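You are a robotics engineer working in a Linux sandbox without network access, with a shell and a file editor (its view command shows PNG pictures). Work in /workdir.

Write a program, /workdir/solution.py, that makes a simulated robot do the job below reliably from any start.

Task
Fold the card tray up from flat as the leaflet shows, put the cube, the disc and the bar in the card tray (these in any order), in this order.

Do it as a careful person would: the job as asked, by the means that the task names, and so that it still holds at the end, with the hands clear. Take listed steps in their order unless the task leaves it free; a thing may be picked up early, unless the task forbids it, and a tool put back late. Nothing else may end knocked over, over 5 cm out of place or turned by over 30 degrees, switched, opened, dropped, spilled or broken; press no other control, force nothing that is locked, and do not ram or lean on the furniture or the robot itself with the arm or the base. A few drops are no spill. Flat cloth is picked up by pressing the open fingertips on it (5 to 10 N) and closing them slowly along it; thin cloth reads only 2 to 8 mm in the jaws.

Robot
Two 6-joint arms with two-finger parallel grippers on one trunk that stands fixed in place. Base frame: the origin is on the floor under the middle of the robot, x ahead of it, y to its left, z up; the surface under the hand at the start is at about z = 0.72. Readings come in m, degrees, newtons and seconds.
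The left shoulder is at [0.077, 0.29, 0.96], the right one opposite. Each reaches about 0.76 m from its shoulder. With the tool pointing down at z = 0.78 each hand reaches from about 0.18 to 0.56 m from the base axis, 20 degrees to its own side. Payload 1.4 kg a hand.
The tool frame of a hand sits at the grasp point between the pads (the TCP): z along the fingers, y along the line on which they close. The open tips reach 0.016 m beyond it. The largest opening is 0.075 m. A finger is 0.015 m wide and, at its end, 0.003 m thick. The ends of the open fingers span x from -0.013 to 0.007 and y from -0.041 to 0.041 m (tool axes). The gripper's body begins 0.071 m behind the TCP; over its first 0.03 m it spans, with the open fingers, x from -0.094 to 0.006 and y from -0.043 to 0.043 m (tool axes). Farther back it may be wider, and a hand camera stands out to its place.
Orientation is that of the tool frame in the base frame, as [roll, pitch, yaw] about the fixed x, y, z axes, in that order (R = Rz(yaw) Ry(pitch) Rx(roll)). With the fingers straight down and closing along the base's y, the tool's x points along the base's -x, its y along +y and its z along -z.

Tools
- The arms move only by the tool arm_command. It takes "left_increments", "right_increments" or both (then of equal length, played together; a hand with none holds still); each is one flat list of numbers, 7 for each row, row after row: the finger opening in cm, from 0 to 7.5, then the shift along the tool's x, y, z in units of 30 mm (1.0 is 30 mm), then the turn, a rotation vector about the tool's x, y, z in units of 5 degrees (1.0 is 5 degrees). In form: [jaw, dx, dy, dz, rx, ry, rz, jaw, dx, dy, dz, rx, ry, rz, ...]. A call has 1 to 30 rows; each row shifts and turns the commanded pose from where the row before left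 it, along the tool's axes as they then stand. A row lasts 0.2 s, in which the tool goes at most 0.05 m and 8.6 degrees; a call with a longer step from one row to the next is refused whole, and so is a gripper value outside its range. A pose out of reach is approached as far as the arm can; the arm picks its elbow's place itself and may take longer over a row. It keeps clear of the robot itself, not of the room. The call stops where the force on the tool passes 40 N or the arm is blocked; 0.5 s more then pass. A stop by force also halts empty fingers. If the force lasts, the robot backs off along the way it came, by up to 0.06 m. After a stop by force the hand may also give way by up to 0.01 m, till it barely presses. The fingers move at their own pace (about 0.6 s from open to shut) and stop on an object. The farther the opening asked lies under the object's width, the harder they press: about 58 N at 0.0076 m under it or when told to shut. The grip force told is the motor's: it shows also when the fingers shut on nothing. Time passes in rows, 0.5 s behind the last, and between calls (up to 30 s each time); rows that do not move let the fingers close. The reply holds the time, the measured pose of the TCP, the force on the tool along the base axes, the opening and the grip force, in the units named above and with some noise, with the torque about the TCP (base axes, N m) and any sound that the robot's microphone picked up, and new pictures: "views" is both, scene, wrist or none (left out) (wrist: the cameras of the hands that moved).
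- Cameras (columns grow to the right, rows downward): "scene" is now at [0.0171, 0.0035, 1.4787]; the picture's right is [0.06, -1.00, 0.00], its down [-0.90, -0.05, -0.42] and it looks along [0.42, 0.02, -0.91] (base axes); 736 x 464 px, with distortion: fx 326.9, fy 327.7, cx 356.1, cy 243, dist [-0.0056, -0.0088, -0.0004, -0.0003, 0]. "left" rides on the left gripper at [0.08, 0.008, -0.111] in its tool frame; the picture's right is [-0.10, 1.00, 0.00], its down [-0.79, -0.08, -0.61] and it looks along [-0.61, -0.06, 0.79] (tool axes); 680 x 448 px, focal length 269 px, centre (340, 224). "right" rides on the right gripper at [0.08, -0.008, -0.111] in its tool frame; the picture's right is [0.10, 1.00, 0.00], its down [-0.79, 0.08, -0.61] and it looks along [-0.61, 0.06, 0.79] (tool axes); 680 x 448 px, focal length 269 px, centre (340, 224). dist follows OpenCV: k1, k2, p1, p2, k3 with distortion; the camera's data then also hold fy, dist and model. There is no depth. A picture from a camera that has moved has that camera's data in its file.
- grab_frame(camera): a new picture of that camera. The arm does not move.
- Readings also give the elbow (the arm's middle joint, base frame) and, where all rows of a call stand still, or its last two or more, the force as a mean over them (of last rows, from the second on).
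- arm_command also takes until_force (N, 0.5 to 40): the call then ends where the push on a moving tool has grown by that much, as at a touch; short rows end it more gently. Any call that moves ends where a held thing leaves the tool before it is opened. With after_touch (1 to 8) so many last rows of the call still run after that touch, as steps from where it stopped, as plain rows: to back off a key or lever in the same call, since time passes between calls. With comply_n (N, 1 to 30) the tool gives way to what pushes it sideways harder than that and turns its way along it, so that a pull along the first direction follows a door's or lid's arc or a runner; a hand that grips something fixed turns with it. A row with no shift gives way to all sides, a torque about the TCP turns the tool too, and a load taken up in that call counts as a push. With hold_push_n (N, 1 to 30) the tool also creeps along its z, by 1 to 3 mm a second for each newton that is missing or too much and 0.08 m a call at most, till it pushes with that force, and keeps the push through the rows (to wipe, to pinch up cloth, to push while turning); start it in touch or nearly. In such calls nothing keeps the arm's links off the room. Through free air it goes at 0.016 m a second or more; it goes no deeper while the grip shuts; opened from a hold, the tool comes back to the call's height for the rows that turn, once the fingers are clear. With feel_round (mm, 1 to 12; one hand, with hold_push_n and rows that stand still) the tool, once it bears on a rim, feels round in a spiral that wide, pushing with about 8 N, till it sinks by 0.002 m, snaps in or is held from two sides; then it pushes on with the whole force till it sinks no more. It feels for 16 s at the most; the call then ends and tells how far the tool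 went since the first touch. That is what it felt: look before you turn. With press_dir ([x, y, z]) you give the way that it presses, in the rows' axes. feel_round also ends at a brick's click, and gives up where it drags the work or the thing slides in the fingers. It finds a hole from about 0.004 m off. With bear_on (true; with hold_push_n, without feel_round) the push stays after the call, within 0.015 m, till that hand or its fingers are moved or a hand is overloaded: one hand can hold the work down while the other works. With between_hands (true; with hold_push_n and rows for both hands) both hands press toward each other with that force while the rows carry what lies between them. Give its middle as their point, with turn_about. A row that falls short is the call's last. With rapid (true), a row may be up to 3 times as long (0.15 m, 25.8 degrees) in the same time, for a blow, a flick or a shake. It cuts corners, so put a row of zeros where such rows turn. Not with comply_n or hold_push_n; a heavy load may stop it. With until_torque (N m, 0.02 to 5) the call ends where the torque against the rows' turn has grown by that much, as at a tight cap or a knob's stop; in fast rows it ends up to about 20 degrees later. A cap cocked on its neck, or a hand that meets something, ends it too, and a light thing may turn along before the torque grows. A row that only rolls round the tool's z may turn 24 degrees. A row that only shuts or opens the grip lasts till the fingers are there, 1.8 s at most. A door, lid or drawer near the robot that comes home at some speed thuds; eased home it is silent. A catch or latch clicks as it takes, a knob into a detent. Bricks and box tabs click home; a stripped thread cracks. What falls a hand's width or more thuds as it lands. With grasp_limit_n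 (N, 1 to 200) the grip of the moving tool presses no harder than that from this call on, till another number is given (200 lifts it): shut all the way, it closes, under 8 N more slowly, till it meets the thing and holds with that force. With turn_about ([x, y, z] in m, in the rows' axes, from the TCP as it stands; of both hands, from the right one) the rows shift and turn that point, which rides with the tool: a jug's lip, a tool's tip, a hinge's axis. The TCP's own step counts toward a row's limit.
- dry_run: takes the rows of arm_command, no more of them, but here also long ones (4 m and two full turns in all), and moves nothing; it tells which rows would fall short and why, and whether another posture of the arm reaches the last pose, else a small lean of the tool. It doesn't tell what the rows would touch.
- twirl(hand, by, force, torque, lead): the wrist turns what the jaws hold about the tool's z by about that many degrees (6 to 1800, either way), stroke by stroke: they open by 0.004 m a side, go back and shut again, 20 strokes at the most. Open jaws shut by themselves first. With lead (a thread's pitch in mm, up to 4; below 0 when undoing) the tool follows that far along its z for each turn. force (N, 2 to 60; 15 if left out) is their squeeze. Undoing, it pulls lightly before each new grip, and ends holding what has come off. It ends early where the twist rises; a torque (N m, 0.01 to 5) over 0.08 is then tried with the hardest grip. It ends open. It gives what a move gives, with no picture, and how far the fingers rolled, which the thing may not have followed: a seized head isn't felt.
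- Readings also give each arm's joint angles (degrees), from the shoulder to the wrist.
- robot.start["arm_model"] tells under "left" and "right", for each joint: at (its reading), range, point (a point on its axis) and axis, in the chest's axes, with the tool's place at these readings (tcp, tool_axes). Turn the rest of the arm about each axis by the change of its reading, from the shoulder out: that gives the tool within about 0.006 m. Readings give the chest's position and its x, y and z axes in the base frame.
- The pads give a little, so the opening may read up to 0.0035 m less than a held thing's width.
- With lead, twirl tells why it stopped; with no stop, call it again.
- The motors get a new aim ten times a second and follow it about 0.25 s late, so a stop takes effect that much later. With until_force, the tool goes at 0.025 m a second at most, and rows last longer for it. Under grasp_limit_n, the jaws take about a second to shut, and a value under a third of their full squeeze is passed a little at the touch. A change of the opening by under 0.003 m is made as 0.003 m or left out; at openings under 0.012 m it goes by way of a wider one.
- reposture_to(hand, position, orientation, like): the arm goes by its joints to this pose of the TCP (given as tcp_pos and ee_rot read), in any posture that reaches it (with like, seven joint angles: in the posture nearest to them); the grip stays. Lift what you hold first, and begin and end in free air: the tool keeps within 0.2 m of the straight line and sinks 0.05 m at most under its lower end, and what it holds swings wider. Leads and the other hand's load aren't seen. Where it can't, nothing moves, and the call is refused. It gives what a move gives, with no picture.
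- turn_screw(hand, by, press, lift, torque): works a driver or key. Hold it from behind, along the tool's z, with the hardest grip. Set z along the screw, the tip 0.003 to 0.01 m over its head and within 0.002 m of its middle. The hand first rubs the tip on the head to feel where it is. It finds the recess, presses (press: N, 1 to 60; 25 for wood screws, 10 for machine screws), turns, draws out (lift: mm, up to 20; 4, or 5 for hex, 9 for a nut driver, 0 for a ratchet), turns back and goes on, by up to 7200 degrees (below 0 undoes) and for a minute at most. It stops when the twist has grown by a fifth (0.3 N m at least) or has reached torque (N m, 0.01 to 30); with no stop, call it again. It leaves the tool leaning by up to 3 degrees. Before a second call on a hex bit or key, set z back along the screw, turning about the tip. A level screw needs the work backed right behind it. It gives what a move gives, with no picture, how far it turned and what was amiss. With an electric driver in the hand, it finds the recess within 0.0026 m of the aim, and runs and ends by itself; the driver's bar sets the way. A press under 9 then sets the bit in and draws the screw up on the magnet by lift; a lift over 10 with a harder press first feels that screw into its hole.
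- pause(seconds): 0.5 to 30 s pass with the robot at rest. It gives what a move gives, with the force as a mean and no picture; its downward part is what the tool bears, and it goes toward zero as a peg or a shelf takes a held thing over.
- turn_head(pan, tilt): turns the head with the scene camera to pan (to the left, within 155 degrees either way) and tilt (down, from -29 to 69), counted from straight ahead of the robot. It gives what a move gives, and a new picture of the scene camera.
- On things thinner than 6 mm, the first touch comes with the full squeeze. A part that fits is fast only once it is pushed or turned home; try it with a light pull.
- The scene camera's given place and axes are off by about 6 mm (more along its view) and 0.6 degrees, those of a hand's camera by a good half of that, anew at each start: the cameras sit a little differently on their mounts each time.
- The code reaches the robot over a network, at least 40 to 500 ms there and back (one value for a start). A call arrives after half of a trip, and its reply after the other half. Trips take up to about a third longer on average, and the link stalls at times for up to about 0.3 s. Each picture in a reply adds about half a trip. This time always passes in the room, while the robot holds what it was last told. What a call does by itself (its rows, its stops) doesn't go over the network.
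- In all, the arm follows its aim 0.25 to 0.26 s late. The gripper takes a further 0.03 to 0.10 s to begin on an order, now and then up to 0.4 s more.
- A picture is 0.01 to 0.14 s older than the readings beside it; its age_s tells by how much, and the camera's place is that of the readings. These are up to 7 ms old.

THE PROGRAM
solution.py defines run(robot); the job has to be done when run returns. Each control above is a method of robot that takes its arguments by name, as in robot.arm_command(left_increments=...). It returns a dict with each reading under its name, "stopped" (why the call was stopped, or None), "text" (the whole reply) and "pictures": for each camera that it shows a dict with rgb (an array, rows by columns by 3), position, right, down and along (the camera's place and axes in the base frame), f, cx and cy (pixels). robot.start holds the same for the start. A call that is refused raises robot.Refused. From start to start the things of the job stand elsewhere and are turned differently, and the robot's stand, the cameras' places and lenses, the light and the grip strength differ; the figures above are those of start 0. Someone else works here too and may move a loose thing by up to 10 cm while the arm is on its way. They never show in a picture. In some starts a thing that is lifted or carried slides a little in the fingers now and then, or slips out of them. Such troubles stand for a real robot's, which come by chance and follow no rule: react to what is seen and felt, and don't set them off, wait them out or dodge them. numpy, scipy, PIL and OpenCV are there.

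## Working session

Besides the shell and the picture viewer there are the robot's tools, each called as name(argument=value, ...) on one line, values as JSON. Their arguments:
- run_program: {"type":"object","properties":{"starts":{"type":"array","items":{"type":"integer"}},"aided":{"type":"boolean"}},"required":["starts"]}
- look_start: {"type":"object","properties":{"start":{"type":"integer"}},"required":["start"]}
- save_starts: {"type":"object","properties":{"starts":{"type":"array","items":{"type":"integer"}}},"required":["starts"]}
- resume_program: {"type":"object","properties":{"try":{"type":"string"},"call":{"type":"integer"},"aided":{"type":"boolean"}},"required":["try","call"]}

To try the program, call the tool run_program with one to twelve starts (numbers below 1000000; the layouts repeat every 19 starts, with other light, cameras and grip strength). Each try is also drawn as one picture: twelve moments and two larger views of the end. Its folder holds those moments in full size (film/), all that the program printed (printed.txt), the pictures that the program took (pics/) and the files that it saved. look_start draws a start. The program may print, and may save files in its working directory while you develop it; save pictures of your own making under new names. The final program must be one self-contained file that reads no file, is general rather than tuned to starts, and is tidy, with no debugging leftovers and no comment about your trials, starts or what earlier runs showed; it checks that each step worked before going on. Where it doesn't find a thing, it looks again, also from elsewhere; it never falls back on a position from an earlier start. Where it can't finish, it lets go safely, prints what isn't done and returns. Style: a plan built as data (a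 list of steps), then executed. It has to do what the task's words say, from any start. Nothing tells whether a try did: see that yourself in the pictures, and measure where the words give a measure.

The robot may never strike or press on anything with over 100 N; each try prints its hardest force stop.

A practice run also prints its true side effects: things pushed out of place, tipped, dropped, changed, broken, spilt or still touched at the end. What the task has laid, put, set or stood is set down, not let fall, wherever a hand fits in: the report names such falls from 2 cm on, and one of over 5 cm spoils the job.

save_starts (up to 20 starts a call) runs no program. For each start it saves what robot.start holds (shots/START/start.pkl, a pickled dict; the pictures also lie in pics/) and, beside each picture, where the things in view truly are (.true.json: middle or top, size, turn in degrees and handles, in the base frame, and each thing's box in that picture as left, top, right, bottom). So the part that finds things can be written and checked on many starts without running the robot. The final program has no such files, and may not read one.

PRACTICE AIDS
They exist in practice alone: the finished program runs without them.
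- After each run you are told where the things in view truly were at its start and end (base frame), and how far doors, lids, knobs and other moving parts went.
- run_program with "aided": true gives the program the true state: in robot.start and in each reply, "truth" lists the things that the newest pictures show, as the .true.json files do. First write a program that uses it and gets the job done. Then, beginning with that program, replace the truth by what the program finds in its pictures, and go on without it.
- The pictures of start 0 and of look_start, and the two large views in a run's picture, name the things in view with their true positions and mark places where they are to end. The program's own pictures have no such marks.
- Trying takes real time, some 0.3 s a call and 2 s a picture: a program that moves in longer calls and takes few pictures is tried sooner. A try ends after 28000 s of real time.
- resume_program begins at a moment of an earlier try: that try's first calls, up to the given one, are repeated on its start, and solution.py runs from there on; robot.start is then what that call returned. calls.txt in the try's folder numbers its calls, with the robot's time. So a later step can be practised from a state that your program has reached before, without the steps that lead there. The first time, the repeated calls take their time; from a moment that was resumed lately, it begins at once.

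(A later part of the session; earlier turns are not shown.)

```bash
cd /workdir/dev; wc -l f[1-8]_*.py; awk 'length>130 {print FILENAME": "FNR": "length}' f[1-8]_*.py; cat mk.sh; cat f8_job.py
```

```text
  131 f1_base.py
  171 f2_things.py
  259 f3_see.py
  221 f4_arm.py
  198 f5_move.py
  280 f6_folds.py
  109 f7_plan.py
  372 f8_job.py
 1741 total
f8_job.py: 61: 136
f8_job.py: 173: 131
f8_job.py: 262: 134
f8_job.py: 280: 132
f8_job.py: 307: 134
f8_job.py: 349: 145
#!/bin/bash
# ./mk.sh            -> the final program;  ./mk.sh 'SETTINGS' [files] -> with the dev harness
cd /workdir/dev; cat f1_base.py f2_things.py f3_see.py f4_arm.py f5_move.py f6_folds.py f7_plan.py f8_job.py > ../solution.py
if [ $# -gt 0 ]; then cat dh.py >> ../solution.py; echo "$1" >> ../solution.py; shift; for f in $@; do cat $f >> ../solution.py; done; fi
python -m py_compile ../solution.py
# ---------------------------------------------------------------------------------------------------- the job

HEAD_POSES = ((-12, 58), (-22, 64), (0, 52))        # pan and tilt
SLOTS = {Bar: ((0,), (0, -12, 12)), Cube: ((49, -49), (0, -12, 12)), Disc: ((49, -49), (0, -12, 12))}      # x and y in the tray
ANY_SLOT = range(-56, 57, 8), range(-24, 25, 12)


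class Job:
    """What is known of the things on the table, and the actions that change them."""

    def __init__(self, robot):
        self.hands = Hands(robot)
        self.arms = self.hands.arms[::-1]
        self.table = self.tray = self.leaflet = None
        self.parts, self.placed, self.clicks = {}, set(), defaultdict(list)
        self.tries, self.mishaps = Counter(), Counter()
        self.calibrated, self.head_poses = False, cycle(HEAD_POSES)

    def around(self, *ignored):
        """The boxes that hold the things on the table, apart from those named."""
        return boxes_of(thing for thing in (self.leaflet, self.tray, *self.parts.values()) if thing and thing not in ignored)

    def away(self):
        return [arm for arm in self.arms if norm(arm.aim - PARKED[arm.hand]) > 0.1]

    def park(self, busy=None):
        for arm in sorted(set(self.away()) - {busy}, key=lambda arm: -arm.tip(arm.q)[0][2]):
            self.hands.travel(arm, PARKED[arm.hand], OPEN, self.around())

    def let_go(self):
        for arm in sorted(self.away(), key=lambda arm: arm is not self.hands.mover):
            with suppress(Trouble):
                self.hands.withdraw(arm)

    # ------------------------------------------------------------------------------------------------ looking

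    def turn_head(self):
        pan, tilt = next(self.head_poses)
        self.hands.call('turn_head', pan=pan, tilt=tilt)

    def survey(self):
        """Finds the table, the flat blank, the leaflet and the parts."""
        for arm in self.away():
            self.hands.travel(arm, np.r_[arm.aim[0], PARKED[arm.hand][1:]], OPEN, [])
        self.park()
        self.turn_head()
        scene = self.hands.view('scene')
        self.table = table_top(scene)
        self.leaflet = locate(scene, scene.paper(), Leaflet((*self.table.middle, -135)), 0.35, np.arange(-60, 61, 5))[0]
        blank, quality = fit_tray([scene], Tray((*self.table.middle, -135)), [{}], 0.35, np.arange(-88, 90, 4))
        if quality < 0.45:
            raise Trouble('the blank is not to be seen')
        self.tray = blank
        self.find_parts(scene)

    def find_parts(self, view, kinds=PARTS):
        """Notes where the view shows these parts on the table."""
        free = cv2.erode(view.outline(self.table)[0], np.ones((3, 3))) * view.without(boxes_of([self.leaflet, self.tray]))
        guesses = [kind((*self.table.middle, 0)) for kind in kinds if kind not in self.placed]
        while guesses:
            finds = [locate(view, view.part(guess) * free, guess, self.table.span, np.arange(0, guess.period, 15)) for guess in guesses]
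            part, score = max(finds, key=lambda pair: pair[1])
            if score < 0.55:
                break
            self.parts[type(part)], free = part, free * view.without(part.boxes())
            guesses = [guess for guess in guesses if guess.name != part.name]

    def calibrate(self):
        """Shows the blank to each hand's camera from many sides, and fits the errors of the arms and cameras to it."""
        shots, tips = [(self.hands.cameras['scene'], self.hands.view('scene'), self.tray)], []
        for arm in self.arms:
            aims, _, seen = viewpoints(arm, self.tray.points(), self.around())
            aims, picks, points = aims[seen > 0.6 * seen.max(initial=0)], [PARKED[arm.hand]], []
            for _ in range(min(8, len(aims))):
                picks.append(aims[norm((aims[:, None] - picks) * (2, 1, 1, 1, 1, 0.5)).min(1).argmax()])
            for aim in sorted(picks[1:], key=lambda aim: aim[5]):
                with suppress(Trouble):
                    self.hands.travel(arm, aim, OPEN, self.around())
                view = self.hands.view(arm.hand)
                shots.append((arm, view, locate(view, view.card(), self.tray, 0.05, np.arange(-12, 13, 4))[0]))
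                points.append([fingertip(view.light, guess) for guess in arm.fingertips(view, arm.errors)])
            points = [pair for pair in points if all(point is not None for point in pair)]
            tips += [(arm, view, np.median(points, 0))] if points else []
            self.park()
        before = self.tray
        self.look()
        if norm(self.tray.points() - before.points()).max() > 0.005:
            raise Trouble('the blank was moved meanwhile')
        for reach in (14, 5):
            edges = [(carrier, view, trace(view, blank, reach)) for carrier, view, blank in shots]
            self.tray, misses = calibrate([edge for edge in edges if len(edge[2][0]) > 20], tips, self.tray)
            for carrier, view, _ in shots:
                view.pos, view.R = carrier.camera(view, carrier.errors)
            shots = [(carrier, view, self.tray) for carrier, view, _ in shots]
        if len(misses) < 9 or np.median(misses) > 1:
            raise Trouble('the pictures of the blank do not agree')
        self.calibrated, self.table = True, table_top(shots[0][1])
        self.leaflet = climb(fitness(shots[0][1], shots[0][1].paper()), self.leaflet)
        self.find_parts(shots[0][1])

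    def gaze(self, arm, points, frame=None):
        """A list with a hand camera's view of the points, if the arm can get one; with a frame, from over its x axis."""
        aims, eyes, seen = viewpoints(arm, points, self.around())
        if not len(aims):
            return []
        aside = np.abs(frame.local(eyes)[:, 1]) / 200 if frame else norm(eyes - points.mean(0))
        self.hands.travel(arm, aims[np.argmax(seen - aside - norm(aims - arm.aim) / 1000)], OPEN, self.around())
        return [self.hands.view(arm.hand)]

    def look(self, arms=(), outcomes=({},)):
        """Measures the tray's place and creases anew, in views of these hands' cameras and of the scene camera."""
        corners = np.concatenate([np.arange(len(Tray.FLAT)), *[CARRIED[crease] for crease in outcomes[0]] * 3])
        views = []
        for arms, span, turn in ((arms, 0.05, 15), ((), 0.25, 88), (self.arms, 0.25, 88)):
            for arm in arms:
                views += self.gaze(arm, self.tray.points()[corners], self.tray.frame)
                self.park()
            self.park()
            scene = self.hands.view('scene')
            tray, quality = fit_tray(views + [scene], self.tray, outcomes, span, np.arange(-turn, turn + 1, 5))
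            if quality > 0.5:
                self.note_tray(tray)
                self.check_parts(scene)
                return self.find_parts(scene)
        raise Trouble('the tray is not to be seen')

    def note_tray(self, tray):
        """An end counts as locked if it stands closed after it was pressed, and has clicked twice or was pressed again."""
        for kind in self.placed:
            part = self.parts[kind]
            place = tray.frame.world(self.tray.frame.local(part.frame.origin))
            self.parts[kind] = kind((*place[:2], part.frame.yaw + tray.frame.yaw - self.tray.frame.yaw))
        closed = [('locked', end) for end in SIGNS if tray.angles['outer', end] > CLOSED and not self.mishaps['locked', end]]
        self.tray = tray.marked(*[('square', side) for side in SIGNS if tray.angles['wall', side] > SQUARE],
                                *[mark for mark in closed if len(self.clicks[mark]) + self.tries[mark] > 2])

    def check_parts(self, view):
        """A part stays counted as put in only while it is seen in the tray."""
        for kind in PARTS:
            if kind in self.placed:
                self.note_part(kind, self.spot(view, self.parts[kind]))
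                self.placed -= set() if self.inside(self.parts.get(kind)) else {kind}

    def note_part(self, kind, seen):
        self.parts.pop(kind, None)
        self.parts |= {kind: seen} if seen else {}

    def seek(self, kind):
        """Searches the table and the tray for a part: with the scene camera turned anew, then with the hands' cameras."""
        def views():
            self.turn_head()
            self.look()
            yield self.hands.view('scene')
            middle, corners = np.r_[self.table.middle, TABLE], self.table.points()
            for arm, place in product(self.arms, (self.tray.frame.origin, *(corners[::len(corners) // 5 or 1] + middle) / 2)):
                self.park(arm)
                yield from self.gaze(arm, place + cuboid(0.1, 0.1, 0))

        for view in views():
            self.find_parts(view, [kind] * (kind not in self.parts))
            if kind not in self.parts:
                seen = self.spot(view, kind(self.tray.frame.pose), 0.09)
                self.note_part(kind, self.inside(seen) and seen)
            if kind in self.parts:
                return

    def spot(self, view, part, span=0.04):
        """The part as a view shows it near its expected place, or None."""
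        others = [self.parts[kind] for kind in self.placed - {type(part)}]
        walls = [box for box in self.tray.boxes()[1:] if box.divides(view.pos, part.face().mean(0))]
        evidence = view.part(part) * view.without(boxes_of(others) + walls)
        seen, score = locate(view, evidence, part, span, np.arange(-part.period / 2, part.period / 2, 7.5))
        return (seen.changed(UP * (part.frame.yaw - seen.frame.yaw)) if isinstance(part, Disc) else seen) if score > 0.55 else None

    def inside(self, part):
        return bool(part) and np.all(np.abs(self.tray.frame.local(part.frame.origin)[:2]) < (90, 58))

    def approach(self, arm, stop, thing):
        """Brings a hand to its first stop over a thing."""
        self.hands.travel(arm, arm.solve(*placed([stop], thing.frame))[0][0], 0 if stop.grip else stop.gap, self.around())

    def check_tray(self, arm):
        """Makes sure, from the hand that is about to touch it, that the tray is still in its place."""
        view = self.hands.view(arm.hand)
        score = fitness(view, view.card())
        if score(self.tray) < 0.9 * score(climb(score, self.tray, sizes=(32, 16, 8))):
            raise Trouble('the tray is not where it was')

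    # ------------------------------------------------------------------------------------------------ working

    @contextmanager
    def watching(self, arms, outcomes=({},)):
        """Looks at the tray after an action, also if that was broken off."""
        try:
            yield
        except Trouble:
            self.let_go()
            self.park()
            self.look(arms, outcomes)
            raise
        self.look(arms, outcomes)

    def fold(self, stage):
        """Does one of the stage's works, unless the tray first has to be moved to where there is room for it."""
        boxes, works = self.around(self.tray), stage(self.tray)
        way = first(self.way(work, boxes) for work in works)
        cramped = clearance(self.tray.frame.world(self.tray.cloud()), self.leaflet.boxes()) < 7
        plans = (self.plan_tray(ahead(stage, self.tray, work), margin) for margin in (10, 5) for work in works)
        move = (cramped or not way) and first(plans)
        if move:
            self.move_tray(*move)
        elif way:
            self.do(*way)
        else:
            self.look(self.arms[:1])
            raise Trouble('there is no room to go on')

    def way(self, work, boxes):
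        """How to do a work on the tray where it lies, or None. After two mishaps in a row the next ways come first."""
        skip = self.mishaps[work.mark] // 2 * len(work.folds) // 3 % len(work.folds)
        work = replace(work, folds=work.folds[skip:] + work.folds[:skip])
        fold, k, held = choose(self.arms, work, self.tray.frame.pose[None], boxes, 3)[0]
        return (work, self.arms[k], work.folds[fold], work.holds[held]) if fold >= 0 else None

    def do(self, work, arm, stops, holding):
        holder, self.hands.heard = self.hands.other(arm), self.clicks[work.mark]
        self.tray.marks -= {work.mark}
        self.mishaps[work.mark] += 1
        with self.watching([arm], work.outcomes):
            if holding:
                self.approach(holder, holding[0], self.tray)
                self.check_tray(holder)
                self.hands.follow(holder, self.tray.frame, holding[1:])
                slid = holder.tip(holder.q)[0] - self.tray.frame.world(holding[-1].place)
                self.tray = self.tray.changed(slid * (1, 1, 0))
            self.approach(arm, stops[0], self.tray)
            if not holding:
                self.check_tray(arm)
            self.tries[work.mark] += 1
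            self.hands.follow(arm, self.tray.frame, stops[1:])
            self.mishaps[work.mark] = 0
            if work.mark in Tray.CREASES:           # an ear is hard to see, but it was felt in the grip all the way
                self.tray = self.tray.marked(work.mark)
            if holding:
                self.hands.follow(holder, self.tray.frame, holding[:1])
                self.hands.travel(holder, PARKED[holder.hand], OPEN, self.around())

    def plan_tray(self, works, margin):
        """A move of the tray to where as many as may be of these works can be done in turn, or None."""
        boxes, grips = self.around(self.tray), tray_grips(self.tray)
        places = grid(*TRAY_AREA, self.tray.frame.yaw + np.arange(0, 1 if grips[0][2].press else 360, 10))
        frames, prospects = Frame(places), []
        gaps = clearance(frames.world(self.tray.cloud()), boxes)
        free = (self.table.inside(frames.world(FOOTPRINT)).min(1) > 0) & (gaps > 5 + margin)
        goals, costs = places[free], np.maximum(1 - gaps[free] / 35, 0)
        for work in works:
            choice = choose(self.arms, work, goals, boxes, margin)[:, 0]
            if not np.any(choice >= 0):
                break
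            goals, costs = goals[choice >= 0], (costs + choice / len(work.folds))[choice >= 0]
            prospects.append((goals, costs))
        return first(find_move(self.arms, self.tray, grips, *prospect, places[free], boxes, (40, 75)) for prospect in prospects[::-1])

    def move_tray(self, arm, grip, goal, lift):
        with self.watching([arm]):
            self.approach(arm, grip[0], self.tray)
            self.check_tray(arm)
            self.hands.follow(arm, WORLD, carry(grip, self.tray.frame.pose, goal, lift)[1:])
            self.tray = self.tray.changed(goal - self.tray.frame.pose)

    def plan_part(self, part, boxes, xs, ys):
        """A move of the part to one of these places in the tray, or from the table to where it is better reached, or None."""
        cloud = part.cloud()
        spots = grid(xs, ys, [yaw for yaw in range(0, 360, 15) if np.abs(cloud @ rz(yaw)[0]).max() < 24])
        goals = self.tray.frame.world(spots) * (1, 1, 0) + (spots + self.tray.frame.yaw) * UP
        fits, costs = clearance(Frame(goals).world(cloud), boxes) > 9, np.abs(spots[:, 1]) / 60
        stations = part.frame.pose + grid(*[np.arange(-0.24, 0.25, 0.03)] * 2, np.arange(-90, 91, 30))
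        points = Frame(stations).world(cloud)
        free = (self.table.inside(points).min(1) > 20) & (clearance(points, self.around(part)) > 40) & (not self.inside(part))
        return find_move(self.arms, part, part_grips(part), goals[fits], costs[fits], stations[free], boxes, (68,), far_grips(part))

    def put(self, kind):
        """Takes a part into the tray, or a stage nearer to it."""
        if kind not in self.parts:
            self.seek(kind)
        for _ in range(5):
            if kind not in self.parts:
                raise Trouble(f'the {kind.name} is not to be seen')
            part = self.parts[kind]
            boxes = self.around(part, self.tray) + self.tray.boxes()[1:]
            move = self.plan_part(part, boxes, *SLOTS[kind]) or not self.inside(part) and self.plan_part(part, boxes, *ANY_SLOT)
            if not move and self.inside(part):
                return self.placed.add(kind)
            if not move:
                del self.parts[kind]
                raise Trouble(f'the {kind.name} cannot be reached')
            arm, grip, goal, lift = move
            self.park(arm)
            self.approach(arm, grip[0], part)
            seen = self.spot(self.hands.view(arm.hand), part)
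            self.note_part(kind, seen)
            off = norm(seen.points() - part.points()).max() if seen else np.inf
            if off < 0.008 or off < 0.025 and can_carry(arm, grip, seen.frame.pose, goal, lift, boxes):
                break
        else:
            raise Trouble(f'the {kind.name} does not stay in its place')
        deeper = [stop.moved(-UP * min(2 * self.tries[kind.name], 6), np.eye(3)) for stop in grip]       # after each grip that missed
        stops = carry(deeper, seen.frame.pose, goal, lift)
        self.tries[kind.name] += 1
        self.note_part(kind, None)
        with self.watching([]):
            self.hands.follow(arm, WORLD, stops[:-4])
            try:
                if self.inside(kind(goal)):
                    self.check_tray(arm)
            except Trouble:
                self.hands.follow(arm, WORLD, carry(deeper, goal, seen.frame.pose, lift)[3:])
                raise
            self.hands.follow(arm, WORLD, stops[-4:])
            self.parts[kind], self.tries[kind.name] = kind(goal), 0
            self.placed |= {kind} if self.inside(kind(goal)) else set()


# ---------------------------------------------------------------------------------------------------- the plan

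@dataclass
class Step:
    aim: str
    done: callable              # tells of the job whether the aim is reached
    act: callable               # brings the job a move nearer to it
    moves: int                  # how many of these it may take


def folding(aim, moves):
    return Step(aim, lambda job: not STAGES[aim](job.tray), partial(Job.fold, stage=STAGES[aim]), moves)


def putting(kind):
    return Step(f'put the {kind.name} in the tray', lambda job: kind in job.placed, partial(Job.put, kind=kind), 12)


PLAN = [Step('find the blank', lambda job: job.tray, Job.survey, 4),
        Step('learn where the hands truly are', lambda job: job.calibrated, Job.calibrate, 3),
        folding('stand the long walls up', 36),
        folding('crease the long walls square', 12),
        folding('swing the ears in', 20),
        folding('roll the ends over and lock their tabs', 24),
        *[putting(kind) for kind in PARTS],
        Step('see that all three lie in the tray', lambda job: job.placed == set(PARTS), lambda job: job.put(first(set(PARTS) - job.placed)), 6)]


def carry_out(job, plan):
    """Takes the steps in order; gives those that are left undone."""
    for number, step in enumerate(plan):
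        for _ in range(step.moves):
            if step.done(job):
                break
            try:
                step.act(job)
            except Trouble as trouble:
                print(f'{step.aim}: {trouble}')
                job.let_go()
                with suppress(Trouble):
                    job.park()
        if not step.done(job):
            return plan[number:]
    return []


def run(robot):
    undone = carry_out(Job(robot), PLAN)
    print('Not done: ' + '; '.join(step.aim for step in undone) if undone else 'The tray is folded and holds the three parts.')
```

```bash
cd /workdir/dev; cat f1_base.py f2_things.py
```

```text
"""Folds a card tray up from its flat blank and puts a cube, a disc and a bar in it.

World places are in metres in the robot's base frame. Places on the tray are in millimetres in the tray's frame:
x runs along the tray toward the end that is being closed, y across it, z up from the table. Angles are degrees.
"""
import re
from collections import Counter, defaultdict
from contextlib import contextmanager, suppress
from copy import copy
from dataclasses import dataclass, replace
from functools import partial
from itertools import accumulate, chain, cycle, product

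import cv2
import numpy as np
from scipy.ndimage import map_coordinates
from scipy.optimize import least_squares
from scipy.spatial import ConvexHull
from scipy.spatial.transform import Rotation

HANDS = ('left', 'right')
TABLE = 0.72
UP = np.array([0.0, 0.0, 1.0])


class Trouble(Exception):
    """An action did not go as planned."""


# ---------------------------------------------------------------------------------------------------- geometry

def sin(degrees):
    return np.sin(np.radians(degrees))


def cos(degrees):
    return np.cos(np.radians(degrees))


def turn(axis, degrees):
    """The turn about x, y or z (0, 1, 2), for one angle or an array of them."""
    c, s = cos(degrees), sin(degrees)
    R = np.zeros(np.shape(degrees) + (3, 3))
    i, j = (axis + 1) % 3, (axis + 2) % 3
    R[..., axis, axis], R[..., i, i], R[..., j, j], R[..., j, i], R[..., i, j] = 1, c, c, s, -s
    return R


rx, ry, rz = (partial(turn, axis) for axis in range(3))


def rot(vector):
    return cv2.Rodrigues(np.radians(vector))[0]


def rotvec(R):
    return Rotation.from_matrix(R).as_rotvec(degrees=True)


def apply(R, v):
    return (R @ np.asarray(v, float)[..., None])[..., 0]


def norm(v):
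    return np.linalg.norm(v, axis=-1)


def unit(v):
    return v / (norm(v)[..., None] + 1e-12)


def atan2(y, x):
    return np.degrees(np.arctan2(y, x))


def wrap(degrees, period=360):
    return (degrees + period / 2) % period - period / 2


def tool(heading, tilt=0, roll=0):
    """Tool axes from the hand's heading, the fingers' lean toward it, and their lean to its left."""
    return rz(heading) @ ry(-np.asarray(tilt)) @ rx(roll) @ np.diag([-1.0, 1.0, -1.0])


def grid(*axes):
    return np.stack(np.meshgrid(*axes, indexing='ij'), -1).reshape(-1, len(axes))


def cuboid(*half):
    return grid(*[(-h, h) for h in half])


class Frame:
    """A place (x, y) and a yaw on the table, or an array of them; its own coordinates are millimetres."""

    def __init__(self, pose):
        self.pose = np.array(pose, float)
        self.origin, self.yaw = self.pose * (1, 1, 0) + UP * TABLE, self.pose[..., 2]
        self.R = rz(self.yaw)

    def world(self, points):
        offsets = np.asarray(points) @ self.R.swapaxes(-1, -2) / 1000
        return offsets + (self.origin if self.pose.ndim == 1 else self.origin[:, None])

    def local(self, points):
        return (points - self.origin) @ self.R * 1000


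WORLD = Frame((0, 0, 0))


@dataclass
class Box:
    centre: np.ndarray
    axes: np.ndarray
    half: np.ndarray

    def distance(self, points):
        beyond = np.abs((points - self.centre) @ self.axes) - self.half
        return norm(np.maximum(beyond, 0)) + np.minimum(beyond.max(-1), 0)

    def divides(self, a, b):
        """Whether two points lie on different sides of this flat box."""
        return np.prod((np.array([a, b]) - self.centre) @ self.axes[:, 2]) < 0


TOP = Box(UP * (TABLE - 0.1), np.eye(3), np.array([1.5, 1.5, 0.1]))
SHELF = Box(np.array([0.0, 0.0, 0.825]), np.eye(3), np.array([0.158, 0.5, 0.033]))      # the robot's own
SHOULDERS = [Box(np.array([0.06, y, 0.94]), np.eye(3), np.array([0.095, 0.07, 0.09])) for y in (0.3, -0.3)]


# ---------------------------------------------------------------------------------------------------- the things

CARD = 3.0                                          # the card's thickness
SIDE, WALL = 61.5, 53.4                             # a long wall's crease and its width
EAR = 94.9                                          # an ear's crease
END_CREASES = {'outer': 98.3, 'top': 151.3, 'inner': 158.15}
SIGNS = (1, -1)


def blank_panels():
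    """The blank's convex panels, each with its outline and the creases that carry it."""
    def strip(x0, y0, x1, y1):
        return [(x0, -y0), (x1, -y1), (x1, y1), (x0, y0)]

    panels = [(strip(-98.3, SIDE, 98.3, SIDE), [])]
    for side in SIGNS:
        panels.append((np.array([(-EAR, SIDE), (EAR, SIDE), (EAR, 114.9), (-EAR, 114.9)]) * (1, side), [('wall', side)]))
    for end in SIGNS:
        creases = [(name, end) for name in END_CREASES]
        strips = strip(98.3, 63, 151.3, 63), strip(151.3, 59.5, 158.15, 59), strip(158.15, 59, 209.7, 56)
        panels += [(np.array(outline) * (end, 1), creases[:k + 1]) for k, outline in enumerate(strips)]
        for side in SIGNS:
            ear = np.array([(EAR, 65), (152.8, 66), (152.8, 96.9), (127.8, 110.7), (EAR, 112.9)])
            tab = np.array(strip(209.7, 11, 212.5, 11)) + (0, 32.5)
            panels += [(ear * (end, side), [('wall', side), ('ear', end, side)]), (tab * (end, side), creases)]
    return [(np.array([(x, y, z) for z in (0, CARD) for x, y in outline]), creases) for outline, creases in panels]


class Thing:
    """A thing on the table, as convex solids that its frame places."""
    size, droop = None, 0                           # droop: how many mm its far side hangs down when it is carried

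    def __init__(self, pose, angles=None):
        self.frame, self.angles = Frame(pose), dict(angles or {})

    def changed(self, shift=0, angles=None):
        thing = copy(self)
        thing.frame, thing.angles = Frame(self.frame.pose + shift), {**self.angles, **(angles or {})}
        return thing

    def corners(self):
        return cuboid(*self.size / 2) + UP * self.size[2] / 2

    def solids(self):
        return [np.arange(len(self.corners()))]

    def points(self):
        return self.frame.world(self.corners())

    def face(self):
        """The points of what shows the thing's own colour."""
        return self.points()

    def boxes(self):
        return [Box(self.frame.world(UP * self.size[2] / 2), self.frame.R, self.size / 2000)]

    def cloud(self):
        """Points spread over the thing, in its own frame."""
        return np.concatenate([self.corners() * (share, 1, 1) for share in (1, 0.35)])


class Part(Thing):
    """A metal part. Its sides mirror what lies around, so only its top has a colour of its own."""

    def face(self):
        return self.frame.world(self.corners() * (1, 1, 0) + UP * self.size[2])


class Cube(Part):
    name, size, period, black = 'cube', np.array([33.0, 33.0, 33.0]), 90, True


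class Bar(Part):
    name, size, period, black = 'bar', np.array([70.0, 18.0, 18.0]), 180, False


class Disc(Part):
    name, size, period, black = 'disc', np.array([46.0, 46.0, 20.0]), 15, False

    def corners(self):
        around, z = grid(np.arange(0, 360, 15), (0, self.size[2])).T
        return np.stack([cos(around) * self.size[0] / 2, sin(around) * self.size[0] / 2, z], -1)


class Table(Thing):
    """The convex hull of places (x, y) on the table top."""

    def __init__(self, places):
        super().__init__((0, 0, 0))
        self.hull = ConvexHull(places)
        low, high = self.hull.min_bound, self.hull.max_bound
        self.middle, self.span = (low + high) / 2, (high - low).max() / 2

    def corners(self):
        return self.hull.points[self.hull.vertices] @ np.eye(2, 3) * 1000

    def inside(self, points):
        """How many mm from the edge the points lie."""
        return -1000 * (points[..., :2] @ self.hull.equations[:, :2].T + self.hull.equations[:, 2]).max(-1)


class Leaflet(Thing):
    """The sign with the instructions: a sheet that leans back, toward +y, on a strut."""

    def corners(self):
        return np.array([(-210, 0, 0), (210, 0, 0), (210, 0, 297), (-210, 0, 297)]) @ rx(-27).T

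    def boxes(self):
        sheet = Box(self.frame.world(rx(-27) @ (0, 30, 148)), self.frame.R @ rx(-27), np.array([0.21, 0.03, 0.15]))
        return [sheet, Box(self.frame.world((0, 150, 120)), self.frame.R, np.array([0.21, 0.05, 0.12]))]


class Tray(Thing):
    """The card, with an angle for each crease, and marks for walls seen square, ears swung in and ends locked."""
    droop, marks, PANELS = 25, frozenset(), blank_panels()
    FLAT = np.concatenate([corners for corners, _ in PANELS])
    SOLIDS = np.split(np.arange(len(FLAT)), np.cumsum([len(corners) for corners, _ in PANELS])[:-1])
    # Each crease with the coordinate that it crosses, that coordinate's sign and its place; outermost first.
    CREASES = {**{(name, end): (0, end, END_CREASES[name]) for name in ('inner', 'top', 'outer') for end in SIGNS},
               **{('ear', end, side): (0, end, EAR) for end in SIGNS for side in SIGNS},
               **{('wall', side): (1, side, SIDE) for side in SIGNS}}

    def __init__(self, pose, angles=None):
        super().__init__(pose, angles or dict.fromkeys(self.CREASES, 0.0))

    def marked(self, *marks):
        tray = self.changed()
        tray.marks = self.marks | set(marks)
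        tray.angles.update(dict.fromkeys(tray.fixed(), 89.5))
        return tray

    def fixed(self):
        """The creases that are known to be square: ears that were swung in, and those that the locked ends hold."""
        ends = [end for end in SIGNS if ('locked', end) in self.marks]
        return [c for c in self.CREASES if c in self.marks or ends and (c[0] == 'wall' or c[1] in ends)]

    def corners(self):
        corners = self.FLAT.copy()
        for crease, (i, sign, place) in self.CREASES.items():
            k = CARRIED[crease]
            bent = (sign * corners[k, i] - place + 1j * (corners[k, 2] - CARD / 2)) * np.exp(1j * np.radians(self.angles[crease]))
            corners[k, i], corners[k, 2] = sign * (bent.real + place), bent.imag + CARD / 2
        return corners

    def solids(self):
        return self.SOLIDS

    def boxes(self):
        points, boxes = self.points(), []
        for solid in self.SOLIDS:
            P = points[solid]
            up, along = unit(P[len(P) // 2] - P[0]), unit(P[-1] - P[len(P) // 2])
            axes = np.stack([along, np.cross(up, along), up], -1)
            low, high = (P @ axes).min(0), (P @ axes).max(0)
            boxes.append(Box(axes @ (low + high) / 2, axes, (high - low) / 2))
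        return boxes

    def cloud(self):
        corners, points = self.corners(), []
        for solid in self.SOLIDS:
            a, b, *_, c, d = corners[solid[:len(solid) // 2]]
            u, v = grid(*[np.linspace(0, 1, 2 + int(norm(e - a) / 30)) for e in (b, d)]).T[..., None]
            points.append((a + u * (b - a)) * (1 - v) + (d + u * (c - d)) * v)
        return np.concatenate(points)


CARRIED = {crease: np.concatenate([solid for solid, (_, creases) in zip(Tray.SOLIDS, Tray.PANELS) if crease in creases])
           for crease in Tray.CREASES}
PARTS = (Bar, Disc, Cube)
```

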